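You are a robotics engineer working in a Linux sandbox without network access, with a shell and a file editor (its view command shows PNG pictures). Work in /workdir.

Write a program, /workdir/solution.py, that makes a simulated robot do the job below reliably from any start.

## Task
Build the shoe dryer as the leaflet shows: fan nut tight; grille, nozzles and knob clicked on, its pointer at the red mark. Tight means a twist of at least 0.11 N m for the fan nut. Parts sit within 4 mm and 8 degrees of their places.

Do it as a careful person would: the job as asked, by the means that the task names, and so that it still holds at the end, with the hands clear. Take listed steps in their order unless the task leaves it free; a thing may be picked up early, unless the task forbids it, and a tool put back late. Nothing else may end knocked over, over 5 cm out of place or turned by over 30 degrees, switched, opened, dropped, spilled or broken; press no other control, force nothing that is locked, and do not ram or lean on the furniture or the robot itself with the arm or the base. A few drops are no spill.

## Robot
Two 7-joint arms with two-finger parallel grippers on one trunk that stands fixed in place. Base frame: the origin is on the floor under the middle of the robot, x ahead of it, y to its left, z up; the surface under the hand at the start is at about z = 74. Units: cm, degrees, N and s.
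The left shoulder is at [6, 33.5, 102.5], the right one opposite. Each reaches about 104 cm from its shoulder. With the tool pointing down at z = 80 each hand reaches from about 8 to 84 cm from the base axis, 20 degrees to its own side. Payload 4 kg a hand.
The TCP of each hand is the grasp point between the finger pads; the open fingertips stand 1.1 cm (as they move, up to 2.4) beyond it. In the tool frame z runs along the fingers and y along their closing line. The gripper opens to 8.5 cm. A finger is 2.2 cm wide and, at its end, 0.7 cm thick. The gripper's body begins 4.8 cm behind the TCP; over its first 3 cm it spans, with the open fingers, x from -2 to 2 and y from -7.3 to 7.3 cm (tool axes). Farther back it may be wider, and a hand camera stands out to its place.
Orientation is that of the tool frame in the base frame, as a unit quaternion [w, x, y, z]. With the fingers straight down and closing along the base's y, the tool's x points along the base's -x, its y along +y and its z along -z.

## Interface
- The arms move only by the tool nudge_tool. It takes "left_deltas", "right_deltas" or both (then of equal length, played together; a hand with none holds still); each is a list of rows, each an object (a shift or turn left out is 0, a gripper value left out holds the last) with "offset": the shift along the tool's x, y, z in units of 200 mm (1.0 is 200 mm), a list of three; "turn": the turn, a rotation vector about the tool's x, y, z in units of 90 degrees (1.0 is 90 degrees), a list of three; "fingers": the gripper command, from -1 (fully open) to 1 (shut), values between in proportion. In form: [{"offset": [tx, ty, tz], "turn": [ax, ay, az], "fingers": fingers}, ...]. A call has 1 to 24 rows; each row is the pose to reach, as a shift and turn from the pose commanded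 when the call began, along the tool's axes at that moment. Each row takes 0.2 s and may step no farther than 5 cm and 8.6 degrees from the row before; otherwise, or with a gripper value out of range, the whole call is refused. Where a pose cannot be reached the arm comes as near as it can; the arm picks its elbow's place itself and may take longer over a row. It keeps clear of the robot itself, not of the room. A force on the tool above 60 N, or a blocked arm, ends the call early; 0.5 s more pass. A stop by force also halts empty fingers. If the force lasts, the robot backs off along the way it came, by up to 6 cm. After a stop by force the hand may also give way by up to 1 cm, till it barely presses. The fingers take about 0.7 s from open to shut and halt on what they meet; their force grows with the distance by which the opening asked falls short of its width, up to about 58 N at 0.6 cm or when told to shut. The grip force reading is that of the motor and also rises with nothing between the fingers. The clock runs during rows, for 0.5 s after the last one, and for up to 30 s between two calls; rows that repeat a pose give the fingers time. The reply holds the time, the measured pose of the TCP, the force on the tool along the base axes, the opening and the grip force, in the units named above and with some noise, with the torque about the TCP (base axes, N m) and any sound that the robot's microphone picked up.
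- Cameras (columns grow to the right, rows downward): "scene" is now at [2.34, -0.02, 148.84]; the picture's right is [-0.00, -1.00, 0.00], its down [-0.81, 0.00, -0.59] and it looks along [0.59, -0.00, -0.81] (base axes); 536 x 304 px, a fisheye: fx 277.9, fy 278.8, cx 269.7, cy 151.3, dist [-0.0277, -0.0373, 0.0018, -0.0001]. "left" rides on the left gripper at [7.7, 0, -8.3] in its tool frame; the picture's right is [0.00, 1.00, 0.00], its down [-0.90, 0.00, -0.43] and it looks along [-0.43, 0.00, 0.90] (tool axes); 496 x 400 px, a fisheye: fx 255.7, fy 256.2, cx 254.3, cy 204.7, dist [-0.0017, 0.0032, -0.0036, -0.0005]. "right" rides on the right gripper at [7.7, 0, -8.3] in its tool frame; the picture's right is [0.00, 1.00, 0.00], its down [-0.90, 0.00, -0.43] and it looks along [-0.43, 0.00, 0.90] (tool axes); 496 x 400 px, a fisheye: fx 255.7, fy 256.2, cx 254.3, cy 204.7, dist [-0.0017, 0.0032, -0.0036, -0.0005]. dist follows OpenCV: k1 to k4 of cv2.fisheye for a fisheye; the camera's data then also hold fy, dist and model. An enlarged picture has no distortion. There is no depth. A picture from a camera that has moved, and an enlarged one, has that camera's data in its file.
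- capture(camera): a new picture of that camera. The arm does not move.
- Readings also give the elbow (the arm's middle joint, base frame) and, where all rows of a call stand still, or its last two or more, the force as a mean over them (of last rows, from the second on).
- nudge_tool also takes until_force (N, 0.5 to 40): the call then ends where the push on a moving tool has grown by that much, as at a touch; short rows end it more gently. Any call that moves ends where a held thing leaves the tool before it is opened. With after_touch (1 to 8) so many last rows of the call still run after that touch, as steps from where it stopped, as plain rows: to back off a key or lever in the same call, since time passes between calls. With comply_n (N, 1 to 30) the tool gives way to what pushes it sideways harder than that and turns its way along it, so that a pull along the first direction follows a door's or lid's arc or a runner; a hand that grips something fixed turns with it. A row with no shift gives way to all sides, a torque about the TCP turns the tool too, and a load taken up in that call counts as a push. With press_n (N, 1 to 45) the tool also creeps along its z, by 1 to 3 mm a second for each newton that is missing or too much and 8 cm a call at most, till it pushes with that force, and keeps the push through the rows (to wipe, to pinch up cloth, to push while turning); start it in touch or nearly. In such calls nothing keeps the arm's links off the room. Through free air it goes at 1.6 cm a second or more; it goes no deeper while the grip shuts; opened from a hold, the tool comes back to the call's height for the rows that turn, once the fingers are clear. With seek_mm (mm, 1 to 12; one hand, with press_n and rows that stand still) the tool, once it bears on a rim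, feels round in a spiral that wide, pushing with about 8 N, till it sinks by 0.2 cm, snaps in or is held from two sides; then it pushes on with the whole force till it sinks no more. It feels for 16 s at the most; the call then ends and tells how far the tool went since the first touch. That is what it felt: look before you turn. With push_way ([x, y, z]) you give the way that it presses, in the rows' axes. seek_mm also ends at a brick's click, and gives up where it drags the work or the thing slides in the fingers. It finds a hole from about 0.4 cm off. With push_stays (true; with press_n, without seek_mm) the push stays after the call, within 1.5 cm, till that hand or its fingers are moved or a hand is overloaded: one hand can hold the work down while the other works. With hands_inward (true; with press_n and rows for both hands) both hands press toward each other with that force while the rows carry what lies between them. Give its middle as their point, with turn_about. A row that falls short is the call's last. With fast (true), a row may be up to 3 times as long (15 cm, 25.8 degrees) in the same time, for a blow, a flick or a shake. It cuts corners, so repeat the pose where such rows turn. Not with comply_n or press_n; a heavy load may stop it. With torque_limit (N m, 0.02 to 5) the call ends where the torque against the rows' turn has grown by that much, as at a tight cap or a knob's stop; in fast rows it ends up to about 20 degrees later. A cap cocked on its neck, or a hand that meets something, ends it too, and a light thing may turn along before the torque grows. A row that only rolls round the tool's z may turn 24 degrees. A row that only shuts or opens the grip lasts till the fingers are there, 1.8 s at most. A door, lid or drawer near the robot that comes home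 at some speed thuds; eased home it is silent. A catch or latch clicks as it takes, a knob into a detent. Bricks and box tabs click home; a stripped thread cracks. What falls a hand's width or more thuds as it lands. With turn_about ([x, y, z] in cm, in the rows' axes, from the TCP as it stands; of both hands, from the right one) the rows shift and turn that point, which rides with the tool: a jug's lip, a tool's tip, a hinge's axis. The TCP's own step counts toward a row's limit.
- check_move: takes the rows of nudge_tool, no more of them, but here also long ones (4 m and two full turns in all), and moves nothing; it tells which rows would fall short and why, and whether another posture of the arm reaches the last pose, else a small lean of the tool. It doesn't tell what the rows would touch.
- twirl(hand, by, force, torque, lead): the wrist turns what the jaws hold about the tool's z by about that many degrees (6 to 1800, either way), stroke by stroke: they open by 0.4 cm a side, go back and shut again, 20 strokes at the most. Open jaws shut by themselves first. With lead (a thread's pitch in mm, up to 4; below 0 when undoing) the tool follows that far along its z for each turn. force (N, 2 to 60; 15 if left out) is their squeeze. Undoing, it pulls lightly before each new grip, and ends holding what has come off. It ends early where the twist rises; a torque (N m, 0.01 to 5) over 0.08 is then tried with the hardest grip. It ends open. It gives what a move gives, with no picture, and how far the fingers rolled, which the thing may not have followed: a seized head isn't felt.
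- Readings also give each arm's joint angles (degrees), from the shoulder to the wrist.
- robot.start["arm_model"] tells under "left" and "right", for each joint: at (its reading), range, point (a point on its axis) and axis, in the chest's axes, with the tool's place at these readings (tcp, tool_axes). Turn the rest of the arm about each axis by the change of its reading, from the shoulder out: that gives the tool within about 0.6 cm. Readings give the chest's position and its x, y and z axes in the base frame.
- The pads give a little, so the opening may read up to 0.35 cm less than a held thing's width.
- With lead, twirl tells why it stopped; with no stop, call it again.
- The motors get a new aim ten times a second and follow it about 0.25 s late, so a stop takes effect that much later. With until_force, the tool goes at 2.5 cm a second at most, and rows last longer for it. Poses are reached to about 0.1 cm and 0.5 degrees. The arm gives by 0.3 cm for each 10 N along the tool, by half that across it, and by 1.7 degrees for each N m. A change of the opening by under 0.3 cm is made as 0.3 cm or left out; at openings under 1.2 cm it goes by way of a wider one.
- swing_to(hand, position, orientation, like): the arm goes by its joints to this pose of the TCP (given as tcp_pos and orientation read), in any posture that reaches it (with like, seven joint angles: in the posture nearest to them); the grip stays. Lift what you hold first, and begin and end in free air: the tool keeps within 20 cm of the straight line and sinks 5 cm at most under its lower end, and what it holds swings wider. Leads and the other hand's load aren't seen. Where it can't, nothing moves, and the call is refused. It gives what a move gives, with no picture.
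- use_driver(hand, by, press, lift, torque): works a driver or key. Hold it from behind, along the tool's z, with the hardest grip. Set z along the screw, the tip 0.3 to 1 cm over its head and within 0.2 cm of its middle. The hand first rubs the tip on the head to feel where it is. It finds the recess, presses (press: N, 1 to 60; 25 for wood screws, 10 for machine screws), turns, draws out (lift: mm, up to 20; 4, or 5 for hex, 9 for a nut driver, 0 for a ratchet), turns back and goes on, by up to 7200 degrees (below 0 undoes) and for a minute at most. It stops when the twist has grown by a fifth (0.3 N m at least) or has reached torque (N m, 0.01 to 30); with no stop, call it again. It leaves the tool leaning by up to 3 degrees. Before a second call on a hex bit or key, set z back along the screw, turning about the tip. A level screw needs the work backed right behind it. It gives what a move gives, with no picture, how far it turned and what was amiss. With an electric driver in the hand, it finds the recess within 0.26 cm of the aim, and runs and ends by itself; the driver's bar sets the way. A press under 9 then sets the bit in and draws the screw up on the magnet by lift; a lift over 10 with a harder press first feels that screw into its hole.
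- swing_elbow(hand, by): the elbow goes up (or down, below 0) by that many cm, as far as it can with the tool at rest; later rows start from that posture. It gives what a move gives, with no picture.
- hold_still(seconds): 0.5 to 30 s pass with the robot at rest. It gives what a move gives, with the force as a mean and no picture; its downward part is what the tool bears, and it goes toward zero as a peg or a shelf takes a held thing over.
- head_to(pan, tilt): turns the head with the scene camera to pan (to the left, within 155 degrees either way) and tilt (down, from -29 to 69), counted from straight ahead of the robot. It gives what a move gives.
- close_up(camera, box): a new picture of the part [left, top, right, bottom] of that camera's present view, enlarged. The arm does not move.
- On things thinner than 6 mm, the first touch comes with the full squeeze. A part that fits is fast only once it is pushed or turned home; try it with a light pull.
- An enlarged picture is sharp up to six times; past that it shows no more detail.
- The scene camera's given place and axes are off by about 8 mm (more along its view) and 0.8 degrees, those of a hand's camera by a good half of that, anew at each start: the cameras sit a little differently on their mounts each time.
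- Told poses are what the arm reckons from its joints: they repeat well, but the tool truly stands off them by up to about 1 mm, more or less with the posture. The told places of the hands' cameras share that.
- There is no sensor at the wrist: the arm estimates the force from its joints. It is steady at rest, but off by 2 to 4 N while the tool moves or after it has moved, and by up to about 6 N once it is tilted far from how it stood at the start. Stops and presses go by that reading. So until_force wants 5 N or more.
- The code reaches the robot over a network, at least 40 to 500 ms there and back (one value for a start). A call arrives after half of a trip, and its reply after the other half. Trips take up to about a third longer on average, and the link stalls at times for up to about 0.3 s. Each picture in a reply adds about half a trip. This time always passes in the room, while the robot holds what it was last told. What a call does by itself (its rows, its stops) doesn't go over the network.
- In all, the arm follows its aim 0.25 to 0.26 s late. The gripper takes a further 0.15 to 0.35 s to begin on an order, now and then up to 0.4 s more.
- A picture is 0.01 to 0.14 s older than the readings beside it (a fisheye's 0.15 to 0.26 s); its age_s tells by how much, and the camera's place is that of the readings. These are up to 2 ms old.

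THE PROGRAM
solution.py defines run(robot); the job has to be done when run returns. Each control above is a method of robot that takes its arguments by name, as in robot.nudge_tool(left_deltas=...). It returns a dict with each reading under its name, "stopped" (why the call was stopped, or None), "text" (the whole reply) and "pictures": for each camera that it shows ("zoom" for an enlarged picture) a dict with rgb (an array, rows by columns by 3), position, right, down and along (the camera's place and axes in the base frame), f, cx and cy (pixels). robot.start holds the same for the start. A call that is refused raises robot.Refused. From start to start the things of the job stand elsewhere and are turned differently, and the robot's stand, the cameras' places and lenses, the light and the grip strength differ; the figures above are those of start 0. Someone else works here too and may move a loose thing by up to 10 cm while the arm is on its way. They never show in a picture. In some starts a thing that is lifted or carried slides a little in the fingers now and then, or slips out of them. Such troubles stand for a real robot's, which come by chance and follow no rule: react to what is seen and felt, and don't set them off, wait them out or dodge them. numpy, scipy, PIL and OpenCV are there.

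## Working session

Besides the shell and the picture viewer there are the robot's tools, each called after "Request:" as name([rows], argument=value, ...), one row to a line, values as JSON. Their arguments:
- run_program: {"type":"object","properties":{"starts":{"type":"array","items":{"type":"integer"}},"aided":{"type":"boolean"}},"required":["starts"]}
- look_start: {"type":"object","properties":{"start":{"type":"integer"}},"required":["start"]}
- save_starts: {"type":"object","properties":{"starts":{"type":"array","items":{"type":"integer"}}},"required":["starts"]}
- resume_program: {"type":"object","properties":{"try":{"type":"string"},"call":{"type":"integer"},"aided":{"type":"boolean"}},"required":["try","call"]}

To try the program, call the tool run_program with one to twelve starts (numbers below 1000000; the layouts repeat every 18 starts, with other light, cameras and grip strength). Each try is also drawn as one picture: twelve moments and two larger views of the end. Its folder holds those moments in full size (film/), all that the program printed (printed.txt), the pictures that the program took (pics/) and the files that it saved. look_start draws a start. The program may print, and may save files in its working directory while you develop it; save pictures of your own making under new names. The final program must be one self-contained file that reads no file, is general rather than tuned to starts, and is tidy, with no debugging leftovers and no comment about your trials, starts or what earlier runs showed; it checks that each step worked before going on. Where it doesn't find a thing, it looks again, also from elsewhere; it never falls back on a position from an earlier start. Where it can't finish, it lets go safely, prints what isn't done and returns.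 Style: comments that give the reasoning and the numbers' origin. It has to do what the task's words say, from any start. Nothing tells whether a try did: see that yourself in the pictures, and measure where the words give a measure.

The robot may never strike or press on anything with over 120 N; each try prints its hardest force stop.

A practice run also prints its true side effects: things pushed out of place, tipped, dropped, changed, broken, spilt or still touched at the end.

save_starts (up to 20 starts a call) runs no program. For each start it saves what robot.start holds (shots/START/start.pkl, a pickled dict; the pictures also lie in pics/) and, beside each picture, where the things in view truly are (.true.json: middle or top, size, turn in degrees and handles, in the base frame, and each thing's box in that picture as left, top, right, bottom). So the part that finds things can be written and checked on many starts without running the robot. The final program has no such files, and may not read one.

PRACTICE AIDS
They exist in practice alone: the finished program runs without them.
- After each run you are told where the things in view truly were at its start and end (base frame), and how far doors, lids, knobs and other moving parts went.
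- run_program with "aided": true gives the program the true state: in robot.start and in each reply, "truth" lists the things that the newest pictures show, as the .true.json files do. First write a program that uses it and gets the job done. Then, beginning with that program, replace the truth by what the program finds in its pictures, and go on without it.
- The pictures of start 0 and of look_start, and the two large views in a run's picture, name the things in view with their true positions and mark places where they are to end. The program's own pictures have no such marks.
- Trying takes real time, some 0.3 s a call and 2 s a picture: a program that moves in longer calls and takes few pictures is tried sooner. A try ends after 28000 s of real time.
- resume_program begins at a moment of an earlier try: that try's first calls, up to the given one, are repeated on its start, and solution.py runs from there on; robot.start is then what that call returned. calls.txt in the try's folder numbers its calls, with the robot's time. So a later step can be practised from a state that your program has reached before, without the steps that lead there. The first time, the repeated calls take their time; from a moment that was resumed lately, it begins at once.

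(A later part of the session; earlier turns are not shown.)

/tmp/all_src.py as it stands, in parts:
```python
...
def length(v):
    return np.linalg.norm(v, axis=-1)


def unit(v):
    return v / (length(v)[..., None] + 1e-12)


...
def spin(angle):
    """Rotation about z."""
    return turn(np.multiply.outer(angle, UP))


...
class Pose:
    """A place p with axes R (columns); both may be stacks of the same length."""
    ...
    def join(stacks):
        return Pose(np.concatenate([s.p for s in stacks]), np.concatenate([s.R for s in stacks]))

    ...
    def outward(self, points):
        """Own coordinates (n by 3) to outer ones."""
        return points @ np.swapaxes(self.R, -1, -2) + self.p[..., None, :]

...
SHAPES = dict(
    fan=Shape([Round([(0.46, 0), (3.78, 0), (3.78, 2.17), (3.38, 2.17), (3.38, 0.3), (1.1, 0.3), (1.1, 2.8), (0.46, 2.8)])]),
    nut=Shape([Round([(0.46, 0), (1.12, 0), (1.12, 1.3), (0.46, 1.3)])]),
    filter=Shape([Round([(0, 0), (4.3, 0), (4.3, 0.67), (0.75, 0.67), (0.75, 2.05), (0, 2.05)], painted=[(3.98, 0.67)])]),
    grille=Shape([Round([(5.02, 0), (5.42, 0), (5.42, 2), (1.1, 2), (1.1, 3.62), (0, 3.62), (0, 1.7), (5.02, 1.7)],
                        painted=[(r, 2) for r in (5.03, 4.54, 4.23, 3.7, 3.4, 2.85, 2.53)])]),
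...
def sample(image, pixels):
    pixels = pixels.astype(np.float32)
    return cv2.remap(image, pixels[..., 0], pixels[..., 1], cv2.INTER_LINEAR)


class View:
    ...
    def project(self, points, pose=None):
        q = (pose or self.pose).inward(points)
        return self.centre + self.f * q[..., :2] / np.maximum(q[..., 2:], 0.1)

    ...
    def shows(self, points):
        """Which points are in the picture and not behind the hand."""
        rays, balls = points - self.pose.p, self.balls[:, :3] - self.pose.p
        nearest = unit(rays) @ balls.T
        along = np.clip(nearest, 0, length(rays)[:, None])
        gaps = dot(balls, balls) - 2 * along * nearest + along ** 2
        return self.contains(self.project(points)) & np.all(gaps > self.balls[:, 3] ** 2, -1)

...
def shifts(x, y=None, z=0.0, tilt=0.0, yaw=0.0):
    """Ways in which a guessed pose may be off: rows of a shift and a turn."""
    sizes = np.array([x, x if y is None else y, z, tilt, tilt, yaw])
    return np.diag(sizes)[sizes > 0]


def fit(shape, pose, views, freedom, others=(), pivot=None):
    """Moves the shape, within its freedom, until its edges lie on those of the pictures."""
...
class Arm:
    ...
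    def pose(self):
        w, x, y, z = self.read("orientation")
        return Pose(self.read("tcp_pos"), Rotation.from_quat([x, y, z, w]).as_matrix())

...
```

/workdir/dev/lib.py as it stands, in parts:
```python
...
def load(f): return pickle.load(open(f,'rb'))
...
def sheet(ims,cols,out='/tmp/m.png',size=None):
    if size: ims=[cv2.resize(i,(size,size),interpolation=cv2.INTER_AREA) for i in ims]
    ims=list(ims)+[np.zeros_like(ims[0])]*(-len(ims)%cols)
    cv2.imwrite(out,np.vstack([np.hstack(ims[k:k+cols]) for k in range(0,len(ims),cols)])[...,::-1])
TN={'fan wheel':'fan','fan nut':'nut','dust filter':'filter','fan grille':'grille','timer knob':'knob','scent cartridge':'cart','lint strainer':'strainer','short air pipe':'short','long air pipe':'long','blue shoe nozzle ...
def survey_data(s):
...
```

```bash
cd /workdir; cat dev/src/40_arm.py; cat dev/probe1.py; cat dev/lib.py
```

```text
# ---------------------------------------------------------------------------- arm

class Trouble(Exception):
    """A step did not work; the work goes on from a fresh look."""


class Dropped(Trouble):
    """The held part left the fingers."""


def tip_reach(opening):
    """How far the fingertips stand beyond the TCP: they swing on 5.7 cm links, 1.1 to 2.4 cm."""
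    return np.sqrt(5.7 ** 2 - (opening / 2 - 0.5) ** 2) - 3.27


def hand_balls(opening):
    """Balls (x, y, z, radius in the tool frame) that fill the hand; the camera's come last."""
    tip, pad = tip_reach(opening), opening / 2
    finger = [(x, pad + r, tip - back, r) for back, r in ((0.4, 0.42), (1.2, 0.45), (2.2, 0.6), (3.2, 0.65))
              for x in (r - 1.1, 1.1 - r)]
    finger += [(0, pad + 1.2, tip - 4.4, 1.3), (0, pad + 2.1, tip - 5.2, 1.1),
               (0, pad / 2 + 3.3, -5.2, 1.5), (0, 5.4, -7.5, 1.9), (0, pad / 2 + 1, -5.8, 2)]
    body = [(0, 0, -8.6, 3.8), (0, 0, -12, 3.9)] + [(0, 0, z, 4.8) for z in (-17, -22, -27, -32)]
    cameras = [(5.3, y, -16.5, 3) for y in (-2.3, 2.3)] + [(5, 0, -11, 2), (8.3, 0, -9.8, 2.9)]
    return np.array(finger + [(x, -y, z, r) for x, y, z, r in finger] + body + cameras)


class Arm:
    """One arm: its readings, a model of what it can reach, and its moves."""

    # Link lengths from the arm model: upper arm, forearm, wrist centre to TCP.
    UPPER, FORE, HAND = 42.1, 31.4, 30.95

    def __init__(self, robot, side, readings):
        self.robot, self.side, self.readings = robot, side, readings
        self.sign = 1 if side == "left" else -1
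        self.shoulder = np.array([6, 33.5 * self.sign, 102.5])
        self.opening = 8.5

    def call(self, control, **arguments):
        reply = getattr(self.robot, control)(**arguments)
        self.readings.update(reply)
        return reply

    def read(self, name):
        return self.readings[f"{self.side}_{name}"]

    @property
    def pose(self):
        w, x, y, z = self.read("orientation")
        return Pose(self.read("tcp_pos"), Rotation.from_quat([x, y, z, w]).as_matrix())

    @property
    def width(self):
        return self.read("grip_width")

    def posture(self, pose):
        """Shoulder-to-wrist distance and the seven joint angles, with the elbow at its highest."""
        span = pose.p - self.HAND * pose.axis - self.shoulder
        reach, out = length(span), unit(span)
        level = unit(np.cross(UP, out))
        along = np.clip((self.UPPER ** 2 - self.FORE ** 2 + reach ** 2) / (2 * reach), 0, self.UPPER)
        elbow = out * along[..., None] + np.cross(out, level) * np.sqrt(self.UPPER ** 2 - along ** 2)[..., None]
        fore = unit(span - elbow)
        hinge = unit(np.cross(fore, pose.axis))

        def angle(a, b, about):
            return np.degrees(np.arctan2(dot(np.cross(a, b), about), dot(a, b)))

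        joints = [-self.sign * heading(span), angle(UP, elbow, level), 0 * reach, angle(elbow, fore, level),
                  self.sign * angle(level, hinge, fore), angle(fore, pose.axis, hinge),
                  wrap(180 + self.sign * angle(hinge, pose.R[..., 1], pose.axis))]
        return reach, np.stack(joints, -1)

    def slack(self, pose):
        """Room left to the arm's limits, roughly in cm; below 0 the pose is not to be used."""
        reach, joints = self.posture(pose)
        twist, bend, roll = np.abs(np.moveaxis(joints[..., 4:], -1, 0))
        # Stretched, the arm spans 73.5; folded, 24.3.  Joint 6 ends at 117, joint 7 at 175.
        return np.min([71.5 - reach, reach - 27, (112 - bend) / 3, (bend - 20) / 3,
                       (140 - twist) / 3, (160 - roll) / 3], axis=0)

    def segment(self, start, goal, roll, step):
        """Poses from start to goal, turning the way round that keeps joint 7 (now roll) in range.

        Seen from above the wrist goes straight, so the way stays in reach if its ends are.
        """
        yaws = heading(start.R[:, 1]), heading(goal.R[:, 1])
        first, last = spin(-yaws[0]) @ start.R, spin(-yaws[1]) @ goal.R
        tipping = turn_vector(last @ first.T)

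        def poses(sweep, count):
            t = np.linspace(0, 1, count + 1)
            R = spin(yaws[0] + t * sweep) @ turn(np.outer(t, tipping)) @ first
            swing = R[..., 2] - start.axis - np.outer(t, goal.axis - start.axis)
            return Pose(start.p + np.outer(t, goal.p - start.p) + self.HAND * swing * [1, 1, 0], R)

        def rolls(sweep):
            way = np.unwrap(self.posture(poses(sweep, 16))[1][:, 6], period=360)
            return way + 360 * np.round((roll - way[0]) / 360)

        sweep = wrap(yaws[1] - yaws[0])
        if abs(rolls(sweep)[-1]) > 180 and abs(sweep) + length(goal.p - start.p) > 12:
            sweep = min((sweep, sweep - 360, sweep + 360), key=lambda s: abs(rolls(s)[-1]))
        pace = 16 * length(np.diff(poses(sweep, 16).p, axis=0)).max()
        count = int(max(pace / step, np.hypot(sweep, length(tipping)) / 8)) + 1  # a row may turn 8.6
        return poses(sweep, count)[1:], rolls(sweep)[-1]

    def way(self, stops, step=3.5, roll=None):
        roll = self.read("joint angles")[6] if roll is None else roll
        pieces = []
        for start, goal in zip(stops, stops[1:]):
            piece, roll = self.segment(start, goal, roll, step)
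            pieces.append(piece)
        return Pose.join(pieces)

    def nudge(self, rows, **options):
        reply = self.call("nudge_tool", **{f"{self.side}_deltas": rows}, **options)
        if "left the tool" in reply["text"]:
            raise Dropped("a part slipped out of the fingers")
        return reply

    def move(self, *stops, step=3.5, rest=2, **options):
        """Goes through the stops; rest rows let the arm catch up before it is read."""
        origin = self.pose
        way = self.way([origin, *stops], step)
        way = way[np.minimum(np.arange(len(way) + rest), len(way) - 1)]
        for k in range(0, len(way), 20):  # 20 rows of 8 degrees stay under a half turn
            rows = origin.inverse() @ way[k:k + 20]
            reply = self.nudge([{"offset": list(p / 20), "turn": list(v / 90)}
                                for p, v in zip(rows.p, turn_vector(rows.R))], **options)
            if reply["stopped"]:
                break
            origin = way[k:k + 20][-1]
        return reply

    def swing(self, goal):
        """Goes by the joints into the posture that the reach model assumes."""
        x, y, z, w = Rotation.from_matrix(goal.R).as_quat()
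        return self.call("swing_to", hand=self.side, position=list(goal.p), orientation=[w, x, y, z],
                         like=list(self.posture(goal)[1]))

    def grip(self, opening):
        self.opening = opening
        return self.call("nudge_tool", **{f"{self.side}_deltas": [{"fingers": 1 - opening / 4.25}] * 2})

import pickle
CAM=np.array([7.7,0,-8.3])
def fisheye(pic,q):
    r=np.hypot(q[...,0],q[...,1])+1e-9;t=np.arctan2(r,q[...,2]);k=pic['dist']
    t=t*(1+k[0]*t**2+k[1]*t**4+k[2]*t**6+k[3]*t**8)/r
    return np.stack([pic['cx']+pic['f']*t*q[...,0],pic['cy']+pic['fy']*t*q[...,1]],-1)
def vantage(arm,target,distance,roll,tip=0,toward=0):
    az=heading(target-arm.shoulder)
    for extra in range(0,45,3):
        R=spin(az)@lean(-extra)@spin(toward)@lean(-tip)@spin(-toward)@spin(arm.sign*(180-roll))@DOWN_AXES
        pose=Pose(target-R@(CAM+distance*np.array([-0.14,0,0.99])),R)
        if arm.posture(pose)[0]<70: break
    return pose
def run(robot):
    readings=dict(robot.start);arms=[Arm(robot,s,readings) for s in('left','right')]
    log=open('log.txt','w');out={}
    def note(a,tag,r):
        print(tag,a.side,r['clock'],a.pose.p.round(1),a.read('joint angles'),a.posture(a.pose)[1].round(0),r['stopped'],file=log)
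        if r['stopped']: print(tag,a.side,r['stopped'][:80])
    def keep(name,r,a=None):
        p=dict(list(r['pictures'].values())[0]);p['truth']=r.get('truth')
        if a: p.update(side=a.side,tool=(a.pose.p,a.pose.R),width=a.width)
        out[name]=p
    def park(a): note(a,'park',a.move(Pose([28,48*a.sign,106],spin(a.sign*200)@DOWN_AXES),step=4.5))
    for a in arms: a.grip(0);park(a)
    robot.head_to(pan=0,tilt=55);r=robot.capture(camera='scene');keep('scene',r);T=r['truth']
    B=np.array(min((t for t in T if t['name']=='blue shoe nozzle'),key=lambda t:t['centre'][1])['centre'])+[2,-21,2.5]
    sc=r['pictures']['scene'];cam=Pose(sc['position'],np.c_[sc['right'],sc['down'],sc['along']])
    keep('scene_mid',robot.close_up(camera='scene',box=[150,50,390,250]))
    u=fisheye(sc,cam.inward(B+[24,-27,8]));keep('leaflet',robot.close_up(camera='scene',box=[int(u[0]-60),max(0,int(u[1]-50)),int(u[0]+60),max(0,int(u[1]-50))+100]))
    for a in arms:
        for k,(d,roll,tip,tw) in enumerate([(30,135,0,0),(24,45,18,90),(24,-45,18,-90),(30,-135,0,0),(20,0,20,0)]):
            note(a,f'cal{k}',a.move(vantage(a,B,d,roll,tip,tw)))
            keep(f'{a.side}_cal{k}',robot.close_up(camera=a.side,box=[104,20,404,260]),a)
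        for k,(x,y) in enumerate([(62,15),(62,42),(38,42),(38,15)]):
            note(a,f'sur{k}',a.move(vantage(a,np.array([x,y*a.sign,75]),41,0),step=4.5))
            keep(f'{a.side}_sur{k}',robot.close_up(camera=a.side,box=[94,10,414,270]),a)
        park(a)
    out['B']=B;out['start']={k:{x:y for x,y in v.items() if x!='rgb'} for k,v in robot.start['pictures'].items()}
    pickle.dump(out,open('data.pkl','wb'))
import glob,pickle,json,time,os
_src=''.join(open(f).read() for f in sorted(glob.glob('/workdir/dev/src/*.py')))
open('/tmp/all_src.py','w').write(_src)
import sys;sys.path.insert(0,'/tmp')
import importlib,all_src
globals().update({k:v for k,v in vars(all_src).items() if not k.startswith('__')})
def load(f): return pickle.load(open(f,'rb'))
def mkview(pic,mount=Pose(),white=(0,0)):
    if 'tool' in pic: tool=Pose(*pic['tool']);w=pic['width']
    elif 'tcp' in pic: tool=Pose(pic['tcp'],pic['R']);w=8.5
    else: tool=None
    if tool is None: balls=np.zeros((0,4))
    else:
        b=hand_balls(w)[:-4];balls=np.c_[tool.outward(b[:,:3]),b[:,3]]
    v=View(pic,mount,white,balls);v.rgb=pic['rgb'];return v
def draw(view,items,scale=1,crop=None):
    im=cv2.resize(view.rgb,None,fx=scale,fy=scale,interpolation=cv2.INTER_CUBIC)
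    for shape,pose,*col in items:
        pts,_,_=visible_edges(shape,pose,view,())
        for u in view.project(pose.outward(pts)):
            u=(u+0.5)*scale-0.5
            cv2.circle(im,(int(u[0]*16),int(u[1]*16)),12,col[0] if col else (255,0,0),-1,cv2.LINE_AA,4)
    return im
def sheet(ims,cols,out='/tmp/m.png',size=None):
    if size: ims=[cv2.resize(i,(size,size),interpolation=cv2.INTER_AREA) for i in ims]
    ims=list(ims)+[np.zeros_like(ims[0])]*(-len(ims)%cols)
    cv2.imwrite(out,np.vstack([np.hstack(ims[k:k+cols]) for k in range(0,len(ims),cols)])[...,::-1])
TN={'fan wheel':'fan','fan nut':'nut','dust filter':'filter','fan grille':'grille','timer knob':'knob','scent cartridge':'cart','lint strainer':'strainer','short air pipe':'short','long air pipe':'long','blue shoe nozzle':'blue','orange shoe nozzle':'orange'}
def survey_data(s):
    C=load('/workdir/dev/cal.pkl');d=load(f'/workdir/runs/013_start{s}/data.pkl');V=[]
    for side in('left','right'):
        c=C[s,side];b=Pose(*c[2:]);m=Pose(*c[:2]);w=[]
        for k in range(5):
            v=mkview(d[f'{side}_cal{k}'],m);P=b.outward(np.array([[x,y,0] for x in(-2,0,2) for y in(-11,-9,9,11)]));P=P[v.shows(P)]
            w+=list(sample(v.tint,v.project(P)[None])[0])
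        w=np.median(w,0);V+=[mkview(d[f'{side}_sur{k}'],m,w) for k in range(4)]
    T={}
    for k,p in d.items():
        if isinstance(p,dict) and p.get('truth'):
            for t in p['truth']: T[t['name'],tuple(t['centre'])]=t
    return d,V,b,list(T.values())
```

```bash
cd /workdir; cat dev/aid_run.py; cat dev/t_sur.py; cat dev/t_cal.py; ls runs/013_start2 runs/013_start2/pics | head -50; ls start0/pics shots
```

```text
K={ # height, grip dia, depth, entry, seat (bottom height relative to the plate), open
'fan wheel':(2.8,2.2,1.3,2.4,-3.6,3.4),'fan nut':(1.3,2.3,0.9,2.4,-0.8,4),'dust filter':(2.0,1.6,1.0,2.4,0.7,3.5),'fan grille':(3.7,2.2,1.3,2.4,1.0,4),
'timer knob':(2.0,3.0,1.4,1.1,0,4.8),'scent cartridge':(5.0,5.0,1.6,0,-2.5,6.8),'lint strainer':(1.5,3.2,0.7,1.5,0.85,4.8),
'short air pipe':(9,3.2,1.2,1.5,-1.1,5),'long air pipe':(14,3.2,1.2,1.5,-1.1,5),'blue shoe nozzle':(6.2,5.1,4.0,0,-1.5,6.8),'orange shoe nozzle':(6.2,5.1,4.0,0,-1.5,6.8)}
def run(robot):
    H={s:Hand(robot,s) for s in('left','right')}
    T=list(robot.start['truth'])
    blue=min((t for t in T if t['name']=='blue shoe nozzle'),key=lambda t:t['centre'][1])['centre']
    B=np.array([blue[0]+2,blue[1]-21,80.5])
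    def park(h): h.move((h.p+(h.shoulder-h.p)*[.15,.15,0]+UP*max(0,100-h.p[2]),None),([28,h.sign*48,106],tool_axes(h.sign*30)),step=4.8)
    park(H['left']);park(H['right'])
    def truth(h,name,near):
        r=robot.capture(camera=h.side);c=[t for t in r['truth'] if t['name']==name and (name!='orange shoe nozzle' or np.linalg.norm(np.array(t['centre'])-near)<12)]
        if not c: return None
        return min(c,key=lambda t:np.linalg.norm(np.array(t['centre'])-near))
    def inhand(h,name,tag):
        t=truth(h,name,h.p)
        if t: print('   ',tag,'in hand',(h.R.T@(np.array(t['centre'])-h.p)).round(2),'tilt',t['tilt'],'yaw',t['yaw'],'w',h.read('grip_width'),'t',h.state['clock'])
        return t
    def do(h,name,c,target,top=None,safe=86):
        ht,dia,depth,entry,seat,op=K[name]
        if top is not None: entry,seat=top,top-1.5
        print('==',name,c,target.round(1))
        c=np.array(c,float);yaw=h.az(c)+h.sign*90;pyaw=h.az(target)+h.sign*90;tilt=0
        if name=='lint strainer': yaw=h.az(c)+h.sign*10;pyaw=h.az(target)+h.sign*10
        if 'pipe' in name or dia==5.1: yaw=90
        if name=='scent cartridge': pyaw=180
        for tl in (10,20,28):
            if h.reach(target+UP*(entry+1+ht-depth+2.3),tool_axes(pyaw,tilt))>71.5:
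                tilt=tl
                if name!='scent cartridge': pyaw=h.az(target)+180;yaw=h.az(c)+180
        if tilt>15 and 'pipe' in name: depth=0.9
        if tilt>5 and 'strainer' in name: depth=0.5
        h.move((h.p+(h.shoulder-h.p)*[.1,.1,0]+UP*max(0,96-h.p[2]),None),([*c[:2],max(c[2]+12,95)],tool_axes(yaw,tilt)),step=4.8);h.grip(op)
        t=truth(h,name,c)
        if t:
            if np.linalg.norm(np.array(t['centre'])-c)>0.3: print('    MOVED to',t['centre'],t['tilt'],'t',h.state['clock'])
            c=np.array(t['centre'],float)
            if t['tilt']>10: print('    tilted; skip');return False
            if name=='scent cartridge': yaw=t['yaw']+90
            if name=='timer knob':
                yaw=h.az(c)+h.sign*150;d=(-(t['yaw']+90)+180)%360-180;yaw-=d/2;pyaw=yaw+d
        R=tool_axes(yaw,tilt);g=c+UP*(ht/2-depth)-R[:,2]*tip_reach(dia)
        h.move((g+UP*(depth+2),R));h.move((g+UP*(depth+1),R))
        r=h.move((g,R),step=0.5,until_force=10)
        if r['stopped']: print('    descent',short(r,h.side))
        r=h.grip(0);print('    grip',short(r,h.side))
        if h.read('grip_width')<dia-0.5:
            t=truth(h,name,c);print('    MISSED',t);h.grip(op);h.move((h.p+UP*8,None));return do(h,name,t['centre'],target,top,safe) if np.linalg.norm(np.array(t['centre'])-c)>0.3 else False
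        off=g[2]-(c[2]-ht/2)
        r=h.move((h.p+UP*2.5,None),step=1)
        if r['stopped']: print('    lift',short(r,h.side))
        inhand(h,name,'lifted')
        S=tool_axes(pyaw,tilt);z=max(safe,B[2]+entry+1.5)+off
        goal=target+UP*(ht-depth)-S[:,2]*tip_reach(dia)
        r=h.move(([*h.p[:2],z],None),([*goal[:2],z],S),(goal+UP*(entry+0.8),S))
        if r['stopped']: print('    carry',short(r,h.side))
        t=inhand(h,name,'hover')
        if h.read('grip_width')<dia-0.6 or (t and np.linalg.norm(np.array(t['centre'])-h.p)>12):
            robot.hold_still(seconds=3);print('    DROPPED',truth(h,name,h.p));h.grip(4);h.move((h.p+UP*8,None));return False
        if name=='fan nut': entry=0.1
        h.move((goal+UP*(entry+0.6),S))
        r=h.move((goal+UP*(seat-(0.6 if name!='lint strainer' else 0)),S),step=0.3,until_force=10,rest=0)
        print('    down: bottom at',round(h.p[2]-goal[2],2),short(r,h.side))
        way={} if tilt==0 else {'push_way':list(h.R.T@-UP)}
        if name=='fan nut':
            for i in range(0):
                h.state=r=robot.twirl(hand=h.side,by=1800,force=30,torque=0.15,lead=1.25);print('    twirl: bottom at',round(h.p[2]-goal[2],2),short(r,h.side));inhand(h,name,'tw')
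                if 'twist' in r['text'] or 'tight' in r['text']: break
        elif name!='lint strainer':
            if name=='timer knob' or top:
                for i in range(7):
                    r=h.nudge([{'offset':list(h.R.T@-UP*0.3/20)}]*2);print('    press: bottom at',round(h.p[2]-goal[2],2),short(r,h.side))
                    if 'snap' in r['text'] or h.read('contact_force')[2]>46: break
                h.nudge([{'offset':list(h.R.T@UP*0.3*i/20)}]*2)
                inhand(h,name,'pressed')
        h.grip(dia+0.9);h.move((h.p+UP*7,None))
        t=truth(h,name,target)
        if t: print('    END',(np.array(t['centre'])-target-UP*ht/2).round(2),'tilt',t['tilt'],'yaw',t['yaw'])
        return True
    def of(n): return sorted([t['centre'] for t in T if t['name']==n],key=lambda c:c[1])
    r=robot.head_to(pan=0,tilt=52);T=robot.capture(camera='scene')['truth']
    h=H['right']
    for n,o in (('fan wheel',0),('fan nut',0),('dust filter',0),('fan grille',0),('timer knob',-9.8),('scent cartridge',9.6)):
        do(h,n,of(n)[0],B+[o,0,0],safe=84.5 if o==0 else 88)
    park(h);h=H['left']
    S=[B+[a*8.4,b*10.8,0] for a,b in((1,-1),(1,1),(-1,-1),(-1,1))]
    for c,s in zip(of('lint strainer'),S): do(h,'lint strainer',c,s,safe=88)
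    for c,s in zip(of('long air pipe'),S[:2]): do(h,'long air pipe',c,s,safe=90)
    for c,s in zip(of('short air pipe'),S[2:]): do(h,'short air pipe',c,s,safe=90)
    for c,s in zip(of('blue shoe nozzle'),S[:2]): do(h,'blue shoe nozzle',c,s,top=12.9,safe=95)
    for c,s in zip(of('blue shoe nozzle'),S[2:]): do(h,'orange shoe nozzle',np.array(c)+[0,7.5,0],s,top=7.9,safe=92)
    park(h)
import sys;sys.path.insert(0,'/workdir/dev')
from t_cal import *
K=dict(fan=(-.77,.05),nut=(.15,-.7),filter=(.11,-.66),grille=(0,0),knob=(0,0),cart=(.24,.54),strainer=(0,0),short=(0,0),long=(0,0),blue=(-.43,.56),orange=(.62,-.75))
N=dict(strainer=4,short=2,long=2,blue=2,orange=2)
for s in map(int,sys.argv[1:]):
    d,V,b,T=survey_data(s);t=time.time()
    G=grid(np.array([52,-3,b.p[2]-5.55]),(30,62),.5);G=np.r_[G,G-[0,0,.9]]
    print('start',s)
    for n,tint in K.items():
        sh=SHAPES.get(n,SHAPES['nozzle']);t=time.time()
        C=search(sh,V,G,spin(np.arange(0,180,15.) if n=='cart' else np.zeros(1)),.5,tint,N.get(n,1)+2,True);t1=time.time()-t
        o=[]
        for c in C:
            f=fit(sh,c.pose,V,shifts(.3,z=.3,yaw=8*(n=='cart')))
            e=min([length((f.pose.p-x['centre'])[:2]) for x in T if TN[x['name']]==n]+[99])
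            o.append(f"{c.score:.2f}/{f.score:.2f}"+(f"[{e:.2f},{f.pose.p[2]-74.9:.1f}]" if e<1 else f"({f.pose.p[0]:.0f},{f.pose.p[1]:.0f})"))
            if n=='orange' and c is C[0]: print(np.round([sample(v.tint,v.project(f.pose.p+[[[0,0,4]]]))[0,0] for v in V if v.shows(f.pose.p[None]+[0,0,4])[0]],2).tolist())
        print('  ',n,f'{t1:.1f}s',*o)
import sys;sys.path.insert(0,'/workdir/dev')
from lib import *
ST=(2,3,5,6,7,8,10,11,12,13,14,16)
if __name__=='__main__':
  out={}
  for s in ST:
    d=load(f'/workdir/runs/013_start{s}/data.pkl');t=time.time()
    sv=mkview(d['scene_mid'])
    f=search(DRYER,[sv],grid(np.array([55,0,80.5]),(20,28),.8),spin(np.arange(0,180,4)),.8)[0]
    g=max((fit(DRYER,f.pose@Pose(R=spin(a)),[sv],shifts(.6,z=.6,yaw=3,tilt=1)) for a in(0,180)),key=lambda f:f.score)
    yaw=heading(g.pose.R[:,0])
    print(s,round(g.score,2),end=' | ')
    for side in('left','right'):
        t=time.time();V=[mkview(d[f'{side}_cal{k}']) for k in range(5)]+[mkview(d[f'{side}_sur{k}']) for k in (0,3)]
        m,b,e,sc=calibrate(V,Pose(g.pose.at_height(80.5).p,spin(yaw)));out[s,side]=(m.p,m.R,b.p,b.R)
        print((b.p-d['B']).round(2),heading(b.R[:,0]).round(2),round(e,2),len(sc),min(sc),round(time.time()-t,1),end=' ')
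    print()
  pickle.dump(out,open('/workdir/dev/cal.pkl','wb'))
  sheet([draw(v,[(DRYER,b)],1.3) for v in V[:3]],3)
runs/013_start2:
calls.txt
data.pkl
film
film.png
log.txt
pics
printed.txt
solution.py

runs/013_start2/pics:
000_left.json
000_left.png
000_right.json
000_right.png
000_scene.json
000_scene.png
010_scene.json
010_scene.png
011_zoom.json
011_zoom.png
012_zoom.json
012_zoom.png
016_zoom.json
016_zoom.png
018_zoom.json
018_zoom.png
022_zoom.json
022_zoom.png
024_zoom.json
024_zoom.png
027_zoom.json
027_zoom.png
030_zoom.json
030_zoom.png
032_zoom.json
032_zoom.png
035_zoom.json
035_zoom.png
037_zoom.json
037_zoom.png
043_zoom.json
043_zoom.png
046_zoom.json
046_zoom.png
048_zoom.json
048_zoom.png
051_zoom.json
051_zoom.png
054_zoom.json
shots:
0
1
10
11
12
13
14
15
16
17
2
3
4
5
6
7
8
9

start0/pics:
000_left.json
000_left.png
000_right.json
000_right.png
000_scene.json
000_scene.png
```

View /workdir/start0/pics/000_scene.png

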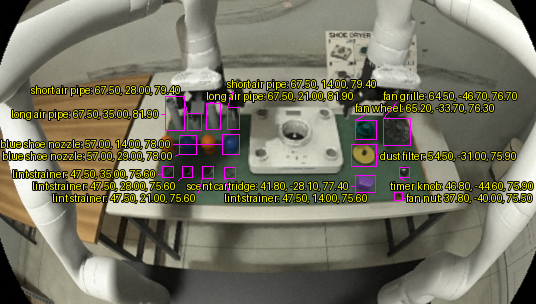

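```bash
cd /workdir; cat > /tmp/a.py <<'E'
import sys;sys.path.insert(0,'/workdir/dev')
from lib import *
d,V,b,T=survey_data(13)
sheet([v.rgb for v in V],4,size=400)
for s in range(18):
    f=glob.glob(f'shots/{s}/pics/*scene*.true.json')[0]
    t=json.load(open(f));t=t if isinstance(t,list) else t.get('things',t)
    print(s,' '.join(f"{TN.get(x['name'],x['name'])[:4]}({x['centre'][0]:.0f},{x['centre'][1]:.0f})" for x in t))
E
python3 /tmp/a.py; cat runs/013_start13/log.txt | head -30
```

```text
0 fan(65,-34) filt(54,-31) cart(42,-28) stra(48,14) long(68,35) stra(48,21) long(68,21) stra(48,28) shor(68,14) stra(48,35) shor(68,28) nut(38,-40) gril(64,-47) knob(47,-45) blue(57,14) blue(57,29)
1 fan(56,-27) filt(44,-26) cart(36,-34) stra(38,19) long(58,40) stra(38,26) long(58,26) stra(38,33) shor(58,19) stra(34,41) shor(58,33) nut(30,-32) gril(56,-40) knob(39,-42) blue(47,19) blue(47,34)
2 fan(56,-20) filt(44,-21) cart(27,-17) stra(38,24) long(58,45) stra(38,31) long(58,31) stra(38,38) shor(58,24) stra(38,45) shor(58,38) nut(38,-32) gril(56,-34) knob(33,-40) blue(47,24) blue(47,39)
3 fan(69,-16) filt(54,-16) cart(42,-13) stra(48,29) long(68,50) stra(48,36) long(68,36) stra(48,43) shor(68,29) stra(48,50) shor(68,43) nut(57,-26) gril(66,-30) knob(49,-33) blue(57,29) blue(57,44)
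4 fan(66,-26) filt(54,-26) cart(42,-28) stra(48,19) long(68,40) stra(48,26) long(68,26) stra(48,33) shor(68,19) stra(47,41) shor(68,33) nut(43,-37) gril(64,-43) knob(48,-41) blue(57,19) blue(57,34)
5 fan(56,-20) filt(43,-20) cart(32,-18) stra(31,46) long(60,47) stra(38,31) long(58,31) stra(38,38) shor(58,24) stra(38,45) shor(58,38) nut(46,-29) gril(56,-34) knob(38,-38) blue(47,24) blue(47,39)
6 fan(58,-23) filt(44,-26) cart(32,-38) stra(38,19) long(58,40) stra(38,26) long(58,26) stra(38,33) shor(58,19) stra(38,40) shor(58,33) nut(28,-31) gril(53,-38) knob(36,-47) blue(47,19) blue(47,34)
7 fan(58,-36) filt(34,-44) cart(33,-32) stra(42,9) long(62,30) stra(42,16) long(62,16) stra(42,23) shor(62,9) stra(42,30) shor(62,23) nut(47,-34) gril(60,-50) knob(43,-52) blue(52,9) blue(52,24)
8 fan(62,-30) filt(35,-43) cart(46,-37) stra(42,14) long(66,35) stra(42,21) long(62,21) stra(42,28) shor(62,14) stra(42,35) shor(62,28) nut(51,-30) gril(60,-44) knob(50,-46) blue(52,14) blue(52,29)
9 fan(32,-38) filt(38,-52) cart(56,-37) stra(42,9) long(63,33) stra(42,16) long(62,16) stra(42,23) shor(62,9) stra(44,32) shor(62,23) nut(51,-55) gril(60,-50) knob(46,-40) blue(52,9) blue(52,24)
10 fan(62,-30) filt(38,-45) cart(51,-26) stra(42,14) long(68,37) stra(42,21) long(62,21) stra(42,28) shor(62,14) stra(43,37) shor(62,28) nut(32,-36) gril(60,-44) knob(54,-31) blue(52,14) blue(52,29)
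11 fan(57,-29) filt(43,-47) cart(46,-40) stra(48,14) long(68,35) stra(48,21) long(68,21) stra(48,28) shor(68,14) stra(48,35) shor(68,28) nut(43,-33) gril(67,-42) knob(53,-39) blue(57,14) blue(57,29)
12 fan(55,-26) filt(28,-25) cart(36,-35) stra(38,19) long(54,43) stra(61,42) long(58,26) stra(38,33) shor(58,19) stra(40,42) shor(58,33) nut(38,-41) gril(56,-40) knob(46,-46) blue(47,19) blue(47,34)
13 fan(57,-19) filt(28,-28) cart(31,-16) stra(38,24) long(54,46) stra(38,31) long(58,31) stra(38,38) shor(58,24) stra(37,47) shor(68,47) nut(38,-38) gril(54,-38) knob(37,-32) blue(47,24) blue(47,39)
14 fan(56,-26) filt(33,-39) cart(49,-24) stra(38,19) long(63,42) stra(38,26) long(58,26) stra(38,33) shor(58,19) stra(38,40) shor(54,43) nut(35,-21) gril(56,-40) knob(42,-28) blue(47,19) blue(47,34)
15 fan(50,-24) filt(28,-35) cart(39,-36) stra(38,19) long(58,40) stra(38,26) long(58,26) stra(38,33) shor(58,19) stra(38,40) shor(58,33) nut(40,-22) gril(56,-40) knob(40,-28) blue(47,19) blue(47,34)
16 fan(62,-36) filt(48,-40) cart(35,-38) stra(42,9) long(62,30) stra(42,16) long(62,16) stra(42,23) shor(62,9) stra(38,31) shor(62,23) nut(34,-47) gril(60,-50) knob(47,-56) blue(52,9) blue(52,24)
17 fan(62,-20) filt(50,-21) cart(44,-34) stra(42,24) long(62,45) stra(42,31) long(62,31) stra(42,38) shor(62,24) stra(42,45) shor(62,38) nut(40,-27) gril(63,-36) knob(52,-39) blue(52,24) blue(52,39)
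park left 8.8 [ 28.   48.  106.1] [-79.4, -6.0, -39.2, 108.0, -4.0, 76.6, 21.4] [-34.  -6.   0. 109.  -0.  76.  14.] None
park right 18.2 [ 28. -48. 106.] [-21.3, -5.9, 12.0, 109.4, 1.1, 76.4, 12.8] [-34.  -6.   0. 109.  -0.  76.  13.] None
cal0 left 27.5 [ 52.6   3.7 101.7] [4.6, 50.6, -71.3, 62.0, 47.3, 94.7, 108.5] [ 33.  35.   0.  63.   0.  82. 137.] None
cal1 left 31.4 [45.4  3.2 96.2] [21.9, 39.3, -46.4, 81.2, 43.4, 82.6, 6.5] [48. 32.  0. 82. 18. 72. 26.] None
cal2 left 35.5 [47.6  6.3 96.2] [0.3, 36.7, -36.7, 81.4, 2.9, 69.0, -42.2] [ 22.  32.   0.  82. -19.  71. -25.] None
cal3 left 39.5 [ 49.6  -0.4 101.9] [33.9, 34.8, -6.9, 63.3, 4.1, 82.2, -139.9] [  38.   35.    0.   63.    0.   82. -138.] None
cal4 left 44.6 [42.1  7.9 89.6] [7.4, 21.8, -34.8, 120.6, 33.8, 24.5, -31.6] [ 36.  18.   0. 121.   1.  21.  -1.] None
sur0 left 47.5 [ 60.1  15.7 107.2] [3.8, 41.0, -35.5, 47.9, 22.2, 96.2, -11.3] [18. 38.  0. 48. -0. 94.  0.] None
sur1 left 50.2 [ 60.   41.8 107.4] [-22.4, 36.5, -29.5, 54.1, 17.1, 93.0, -9.8] [-9. 34.  0. 55.  0. 91. -0.] None
sur2 left 53.0 [ 36.2  41.5 107.2] [-45.1, 1.5, -29.9, 100.4, 0.9, 78.0, 0.2] [-15.   0.   0. 101.   0.  78.  -0.] None
sur3 left 55.8 [ 36.2  16.  107.4] [-17.7, 10.3, -55.1, 94.8, 8.3, 79.3, -8.1] [30.  6.  0. 96. -0. 79.  0.] None
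park left 58.9 [ 27.9  48.  106.1] [-51.7, -5.4, -15.3, 108.6, -1.4, 76.4, 16.8] [-33.  -6.   0. 109.   0.  76.  13.] None
cal0 right 66.5 [ 52.4   2.6 101.7] [24.8, 44.0, -32.2, 52.0, 21.9, 89.4, 125.6] [ 38.  41.   0.  52.   0.  87. 137.] None
cal1 right 71.2 [51.7 -4.7 94.2] [12.2, 40.9, -18.6, 71.5, -5.6, 73.5, 60.5] [ 23.  40.   0.  72. -18.  75.  69.] None
cal2 right 75.3 [41.6  6.8 94.4] [68.6, 39.2, 20.0, 73.4, 5.2, 72.9, -58.8] [ 58.  39.   0.  72.  18.  75. -68.] None
cal3 right 79.2 [ 49.3   6.5 101.8] [57.0, 42.6, 36.0, 53.6, -23.7, 89.9, -123.4] [  43.   41.    0.   52.   -0.   87. -137.] None
cal4 right 84.3 [42.5 -2.5 89.8] [39.3, 21.3, -0.4, 115.2, 0.2, 23.4, 0.3] [ 40.  22.   0. 115.   1.  23.  -1.] None
sur0 right 87.3 [ 60.2 -15.5 107.1] [20.4, 37.4, 6.6, 48.5, -4.1, 94.3, 3.2] [18. 38.  0. 48. -0. 94.  0.] None
sur1 right 90.0 [ 60.  -41.8 107.4] [-2.0, 33.7, 15.3, 55.4, -8.3, 91.8, 5.8] [-9. 34.  0. 55.  0. 91. -0.] None
sur2 right 92.7 [ 36.1 -41.5 107.3] [0.1, 0.0, 16.3, 101.6, -0.1, 78.2, 1.2] [-15.   0.   0. 101.  -0.  78.  -0.] None
sur3 right 95.4 [ 36.2 -16.  107.2] [22.8, 5.7, -7.2, 95.7, 0.7, 78.9, 0.1] [30.  6.  0. 96. -0. 79.  0.] None
park right 98.6 [ 28. -48. 106.] [-6.9, -6.5, 24.8, 109.5, 2.6, 76.5, 10.9] [-34.  -5.   0. 109.  -0.  76.  14.] None
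```

View /tmp/m.png

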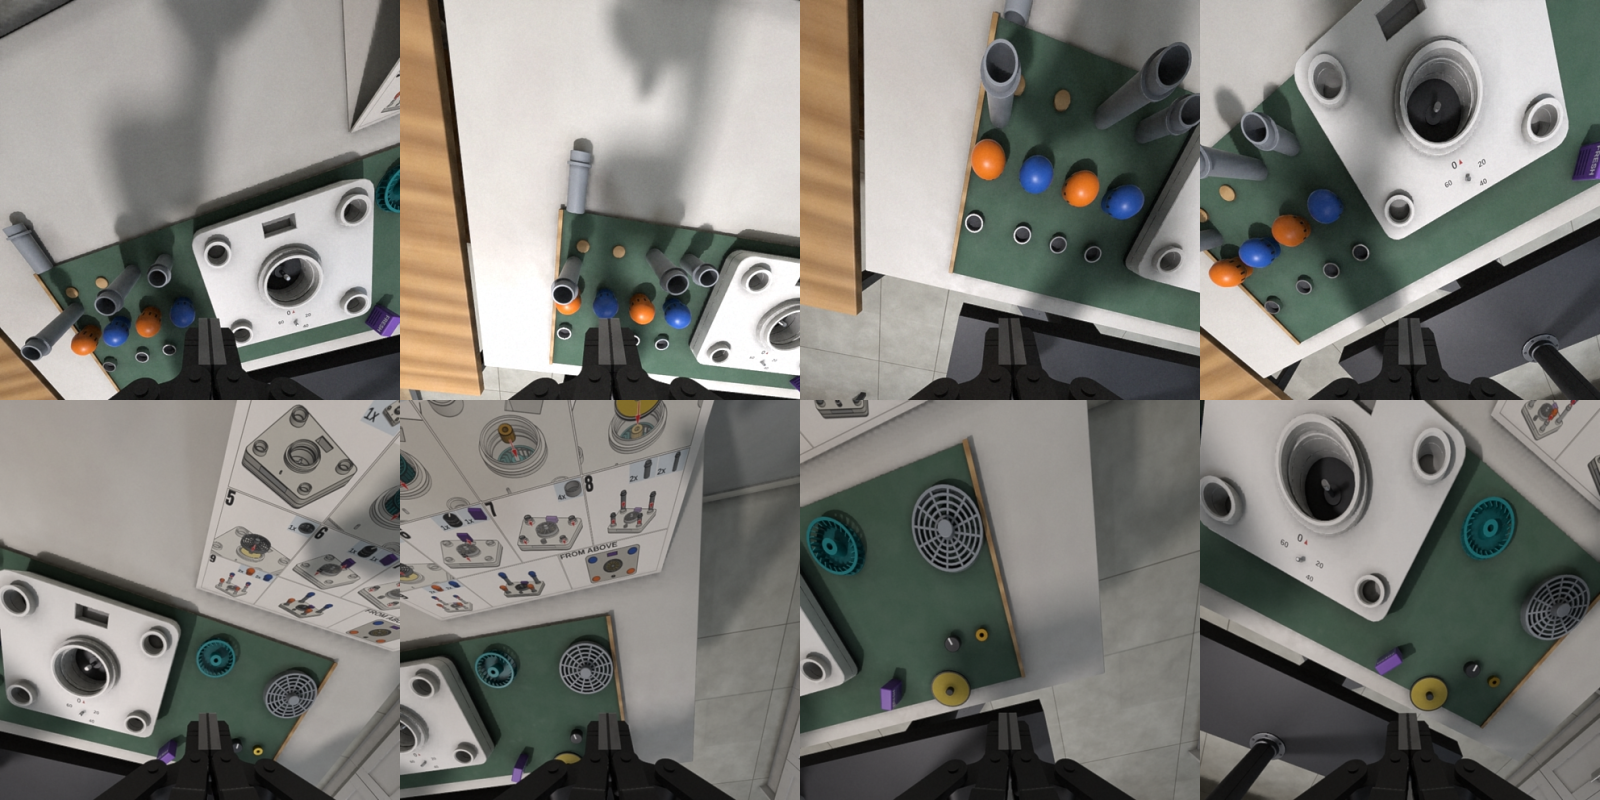

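```bash
cd /workdir; cat > /tmp/a.py <<'E'
import sys;sys.path.insert(0,'/workdir/dev')
from lib import *
ims=[]
for s in (2,7,11,13):
    d,V,b,T=survey_data(s)
    t=[x for x in T if x['name']=='scent cartridge'][0];k=[x for x in T if x['name']=='timer knob'][0]
    P=fit(SHAPES['cart'],Pose(np.array(t['centre'])-[0,0,2.5],spin(t['yaw']+90)),V,shifts(.3,z=.2,yaw=5))
    print(t,P.score)
    P=P.pose
    best=sorted([(-(unit(v.pose.p-P.p)@P.R[:,0])*sg,i,sg) for i,v in enumerate(V) for sg in(1,-1) if v.shows(P.p[None]+[0,0,2.5])[0]])[:2]
    for _,i,sg in best:
        y,z=np.meshgrid(np.linspace(-3,3,240),np.linspace(5.5,-.5,240))
        ims.append(sample(V[i].rgb,V[i].project(P.outward(np.dstack([1.1*sg+0*y,y*sg,z]).reshape(-1,3))).reshape(240,240,2)))
    K=fit(SHAPES['knob'],Pose(np.array(k['centre'])-[0,0,1]),V,shifts(.3,z=.2)).pose@Pose(R=spin(k['yaw']+90))
    i=min((length(v.pose.p-K.p),i) for i,v in enumerate(V) if v.shows(K.p[None])[0])[1]
    x,y=np.meshgrid(np.linspace(-2,2,240),np.linspace(2,-2,240))
    ims.append(sample(V[i].rgb,V[i].project(K.outward(np.dstack([x,y,2.03+0*x]).reshape(-1,3))).reshape(240,240,2)))
sheet(ims,6)
E
python3 /tmp/a.py; grep -h -m3 -i "snap\|twist\|left the" runs/010_start1/printed.txt runs/008_start0/printed.txt runs/009_start0/printed.txt| cut -c1-300; grep -h "down:\|==" runs/010_start[23]/printed.txt | cut -c1-110 | head -60
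```

```text
{'name': 'scent cartridge', 'centre': [27.1, -16.9, 77.4], 'size': [5.0, 2.2, 5.0], 'yaw': 139.0, 'tilt': 0, 'foot_top_z': [74.9, 79.9]} 0.6731149090088137
{'name': 'scent cartridge', 'centre': [33.3, -32.1, 77.4], 'size': [5.0, 2.2, 5.0], 'yaw': 82.0, 'tilt': 0, 'foot_top_z': [74.9, 79.9]} 0.7568154552937821
{'name': 'scent cartridge', 'centre': [46.0, -40.0, 77.4], 'size': [5.0, 2.2, 5.0], 'yaw': 1.0, 'tilt': 0, 'foot_top_z': [74.9, 79.9]} 0.8802763719625744
{'name': 'scent cartridge', 'centre': [31.1, -16.0, 77.4], 'size': [5.0, 2.2, 5.0], 'yaw': -27.0, 'tilt': 0, 'foot_top_z': [74.9, 79.9]} 0.7170061711988708
    carry t=90.5 tcp_pos=[46.39, -15.53, 87.87] contact_force=[-0.1, 0.4, 1.1] grip_width=0.0 grasp_force=42.8 | heard: thud / stopped in row 7 (right hand): the held thing left the tool; the commanded pose is now the measured one
    press: bottom at -0.01 t=159.7 tcp_pos=[39.21, -1.98, 83.43] contact_force=[-5.7, -2.1, 19.9] grip_width=2.9 grasp_force=57.1 | heard: snap
    press: bottom at 11.61 t=536.8 tcp_pos=[57.5, 8.76, 96.36] contact_force=[0.2, -0.1, 10.9] grip_width=5.08 grasp_force=56.2 | heard: snap
    twirl: bottom at -0.87 t=242.9 tcp_pos=[58.97, -7.04, 82.42] contact_force=[-2.0, -0.6, -0.8] mean force=[-1.85, -0.53, -0.83] grip_width=3.41 grasp_force=0.0 | fingers rolled: 424.0 / strokes: 5 / stopped: the twist at the wrist rose to the torque asked for
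    press: bottom at 0.81 t=298.1 tcp_pos=[58.96, -6.93, 86.11] contact_force=[-14.8, -6.2, 44.8] mean force=[-11.73, -5.19, 35.66] grip_width=2.16 grasp_force=57.7 | heard: snap
    press: bottom at -0.67 t=326.7 tcp_pos=[49.27, -7.02, 82.77] contact_force=[-2.4, 1.5, 3.5] mean force=[-7.17, -4.85, 26.19] grip_width=2.96 grasp_force=57.7 | heard: snap / stops so far: 1, the hardest at 60 N / stopped in row 8 (right hand): the force on the tool passed its limit at 60 N (the 
== fan wheel [55.9, -19.5, 76.3] [49.   3.  80.5]
    down: bottom at -3.66 t=36.8 tcp_pos=[49.05, 3.08, 80.74] contact_force=[1.2, -0.6, 3.4] grip_width=2.2 gr
== fan nut [37.7, -32.1, 75.5] [49.   3.  80.5]
    down: bottom at -0.23 t=64.9 tcp_pos=[49.02, 2.98, 83.06] contact_force=[0.7, -1.5, 1.6] grip_width=2.28 g
== dust filter [44.5, -21.0, 75.9] [49.   3.  80.5]
    down: bottom at 1.19 t=91.6 tcp_pos=[49.07, 2.98, 85.11] contact_force=[0.5, -1.3, 1.6] grip_width=1.56 gr
== fan grille [55.5, -34.5, 76.7] [49.   3.  80.5]
    down: bottom at 1.37 t=119.8 tcp_pos=[49.03, 2.98, 86.67] contact_force=[1.1, -0.3, 0.2] grip_width=2.2 gr
== timer knob [33.2, -39.8, 75.9] [39.2  3.  80.5]
    down: bottom at 0.02 t=150.7 tcp_pos=[39.28, 2.98, 83.46] contact_force=[0.3, 1.3, 2.3] grip_width=3.0 gra
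== scent cartridge [27.1, -16.9, 77.4] [58.6  3.  80.5]
    down: bottom at -1.0 t=193.2 tcp_pos=[58.68, 3.04, 84.97] contact_force=[3.2, 1.6, -1.8] grip_width=5.0 gr
== lint strainer [37.5, 24.0, 75.6] [57.4 -7.8 80.5]
    down: bottom at 0.79 t=227.6 tcp_pos=[57.45, -7.87, 84.41] contact_force=[2.2, -1.2, 0.8] grip_width=3.16 
== lint strainer [37.5, 31.0, 75.6] [57.4 13.8 80.5]
    down: bottom at 1.04 t=254.9 tcp_pos=[57.49, 13.76, 84.66] contact_force=[2.1, -1.8, 4.0] grip_width=3.16 
== lint strainer [37.5, 38.0, 75.6] [40.6 -7.8 80.5]
    down: bottom at 0.78 t=284.3 tcp_pos=[40.52, -7.74, 84.4] contact_force=[-1.5, -1.4, 0.4] grip_width=3.12 
== lint strainer [37.5, 45.0, 75.6] [40.6 13.8 80.5]
    down: bottom at 0.85 t=312.2 tcp_pos=[40.58, 13.81, 84.47] contact_force=[-0.7, -1.1, 0.4] grip_width=3.2 
== long air pipe [57.5, 31.0, 81.9] [57.4 -7.8 80.5]
== long air pipe [57.5, 45.0, 81.9] [57.4 13.8 80.5]
== short air pipe [57.5, 24.0, 79.4] [40.6 -7.8 80.5]
== short air pipe [57.5, 38.0, 79.4] [40.6 13.8 80.5]
== blue shoe nozzle [47.0, 24.0, 78.0] [57.4 -7.8 80.5]
== blue shoe nozzle [47.0, 39.0, 78.0] [57.4 13.8 80.5]
== orange shoe nozzle [47.  31.5 78. ] [40.6 -7.8 80.5]
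== fan wheel [68.7, -15.5, 76.3] [59.   8.  80.5]
    down: bottom at -3.76 t=33.9 tcp_pos=[59.01, 7.99, 80.64] contact_force=[0.4, -0.6, 1.4] grip_width=2.13 g
== fan nut [57.2, -25.7, 75.5] [59.   8.  80.5]
    down: bottom at -0.12 t=57.0 tcp_pos=[58.97, 7.97, 83.17] contact_force=[1.4, -0.8, 0.8] grip_width=2.27 g
== dust filter [54.5, -16.0, 75.9] [59.   8.  80.5]
    down: bottom at 1.15 t=79.2 tcp_pos=[59.01, 8.08, 85.07] contact_force=[0.2, -0.4, -0.3] grip_width=1.57 g
== fan grille [65.5, -29.5, 76.7] [59.   8.  80.5]
    down: bottom at 1.45 t=102.8 tcp_pos=[59.01, 7.98, 86.75] contact_force=[-1.5, -2.4, 1.8] grip_width=2.21 
== timer knob [48.7, -33.0, 75.9] [49.2  8.  80.5]
    down: bottom at -0.04 t=130.5 tcp_pos=[49.15, 8.04, 83.4] contact_force=[1.3, 0.0, 2.1] grip_width=2.91 gr
== scent cartridge [42.2, -13.0, 77.4] [68.6  8.  80.5]
    down: bottom at -0.26 t=161.4 tcp_pos=[67.87, 8.09, 85.58] contact_force=[0.6, -0.6, 0.8] grip_width=5.01 
== lint strainer [47.5, 29.0, 75.6] [67.4 -2.8 80.5]
    down: bottom at 0.87 t=193.7 tcp_pos=[67.03, -2.62, 84.66] contact_force=[3.1, -1.0, -0.3] grip_width=3.16
== lint strainer [47.5, 36.0, 75.6] [67.4 18.8 80.5]
== lint strainer [47.5, 43.0, 75.6] [50.6 -2.8 80.5]
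== lint strainer [47.5, 50.0, 75.6] [50.6 18.8 80.5]
== long air pipe [67.5, 36.0, 81.9] [67.4 -2.8 80.5]
== long air pipe [67.5, 50.0, 81.9] [67.4 18.8 80.5]
    down: bottom at -1.71 t=281.8 tcp_pos=[67.43, 18.8, 93.91] contact_force=[2.8, 0.6, -2.2] grip_width=3.16 
== short air pipe [67.5, 29.0, 79.4] [50.6 -2.8 80.5]
== short air pipe [67.5, 43.0, 79.4] [50.6 18.8 80.5]
== blue shoe nozzle [57.0, 29.0, 78.0] [67.4 -2.8 80.5]
    down: bottom at 10.76 t=315.1 tcp_pos=[67.02, -2.61, 95.48] contact_force=[2.3, -0.5, -0.9] grip_width=5.0
== blue shoe nozzle [57.0, 44.0, 78.0] [67.4 18.8 80.5]
    down: bottom at 10.97 t=347.7 tcp_pos=[67.42, 18.78, 95.72] contact_force=[2.7, 0.8, 2.1] grip_width=5.07 
== orange shoe nozzle [57.  36.5 78. ] [50.6 -2.8 80.5]
    down: bottom at 5.76 t=380.3 tcp_pos=[50.61, -2.84, 90.51] contact_force=[3.0, 2.6, -1.8] grip_width=5.12 
== orange shoe nozzle [57.  51.5 78. ] [50.6 18.8 80.5]
    down: bottom at 5.8 t=414.4 tcp_pos=[50.61, 18.78, 90.55] contact_force=[1.1, 1.1, -0.9] grip_width=5.04 g
```

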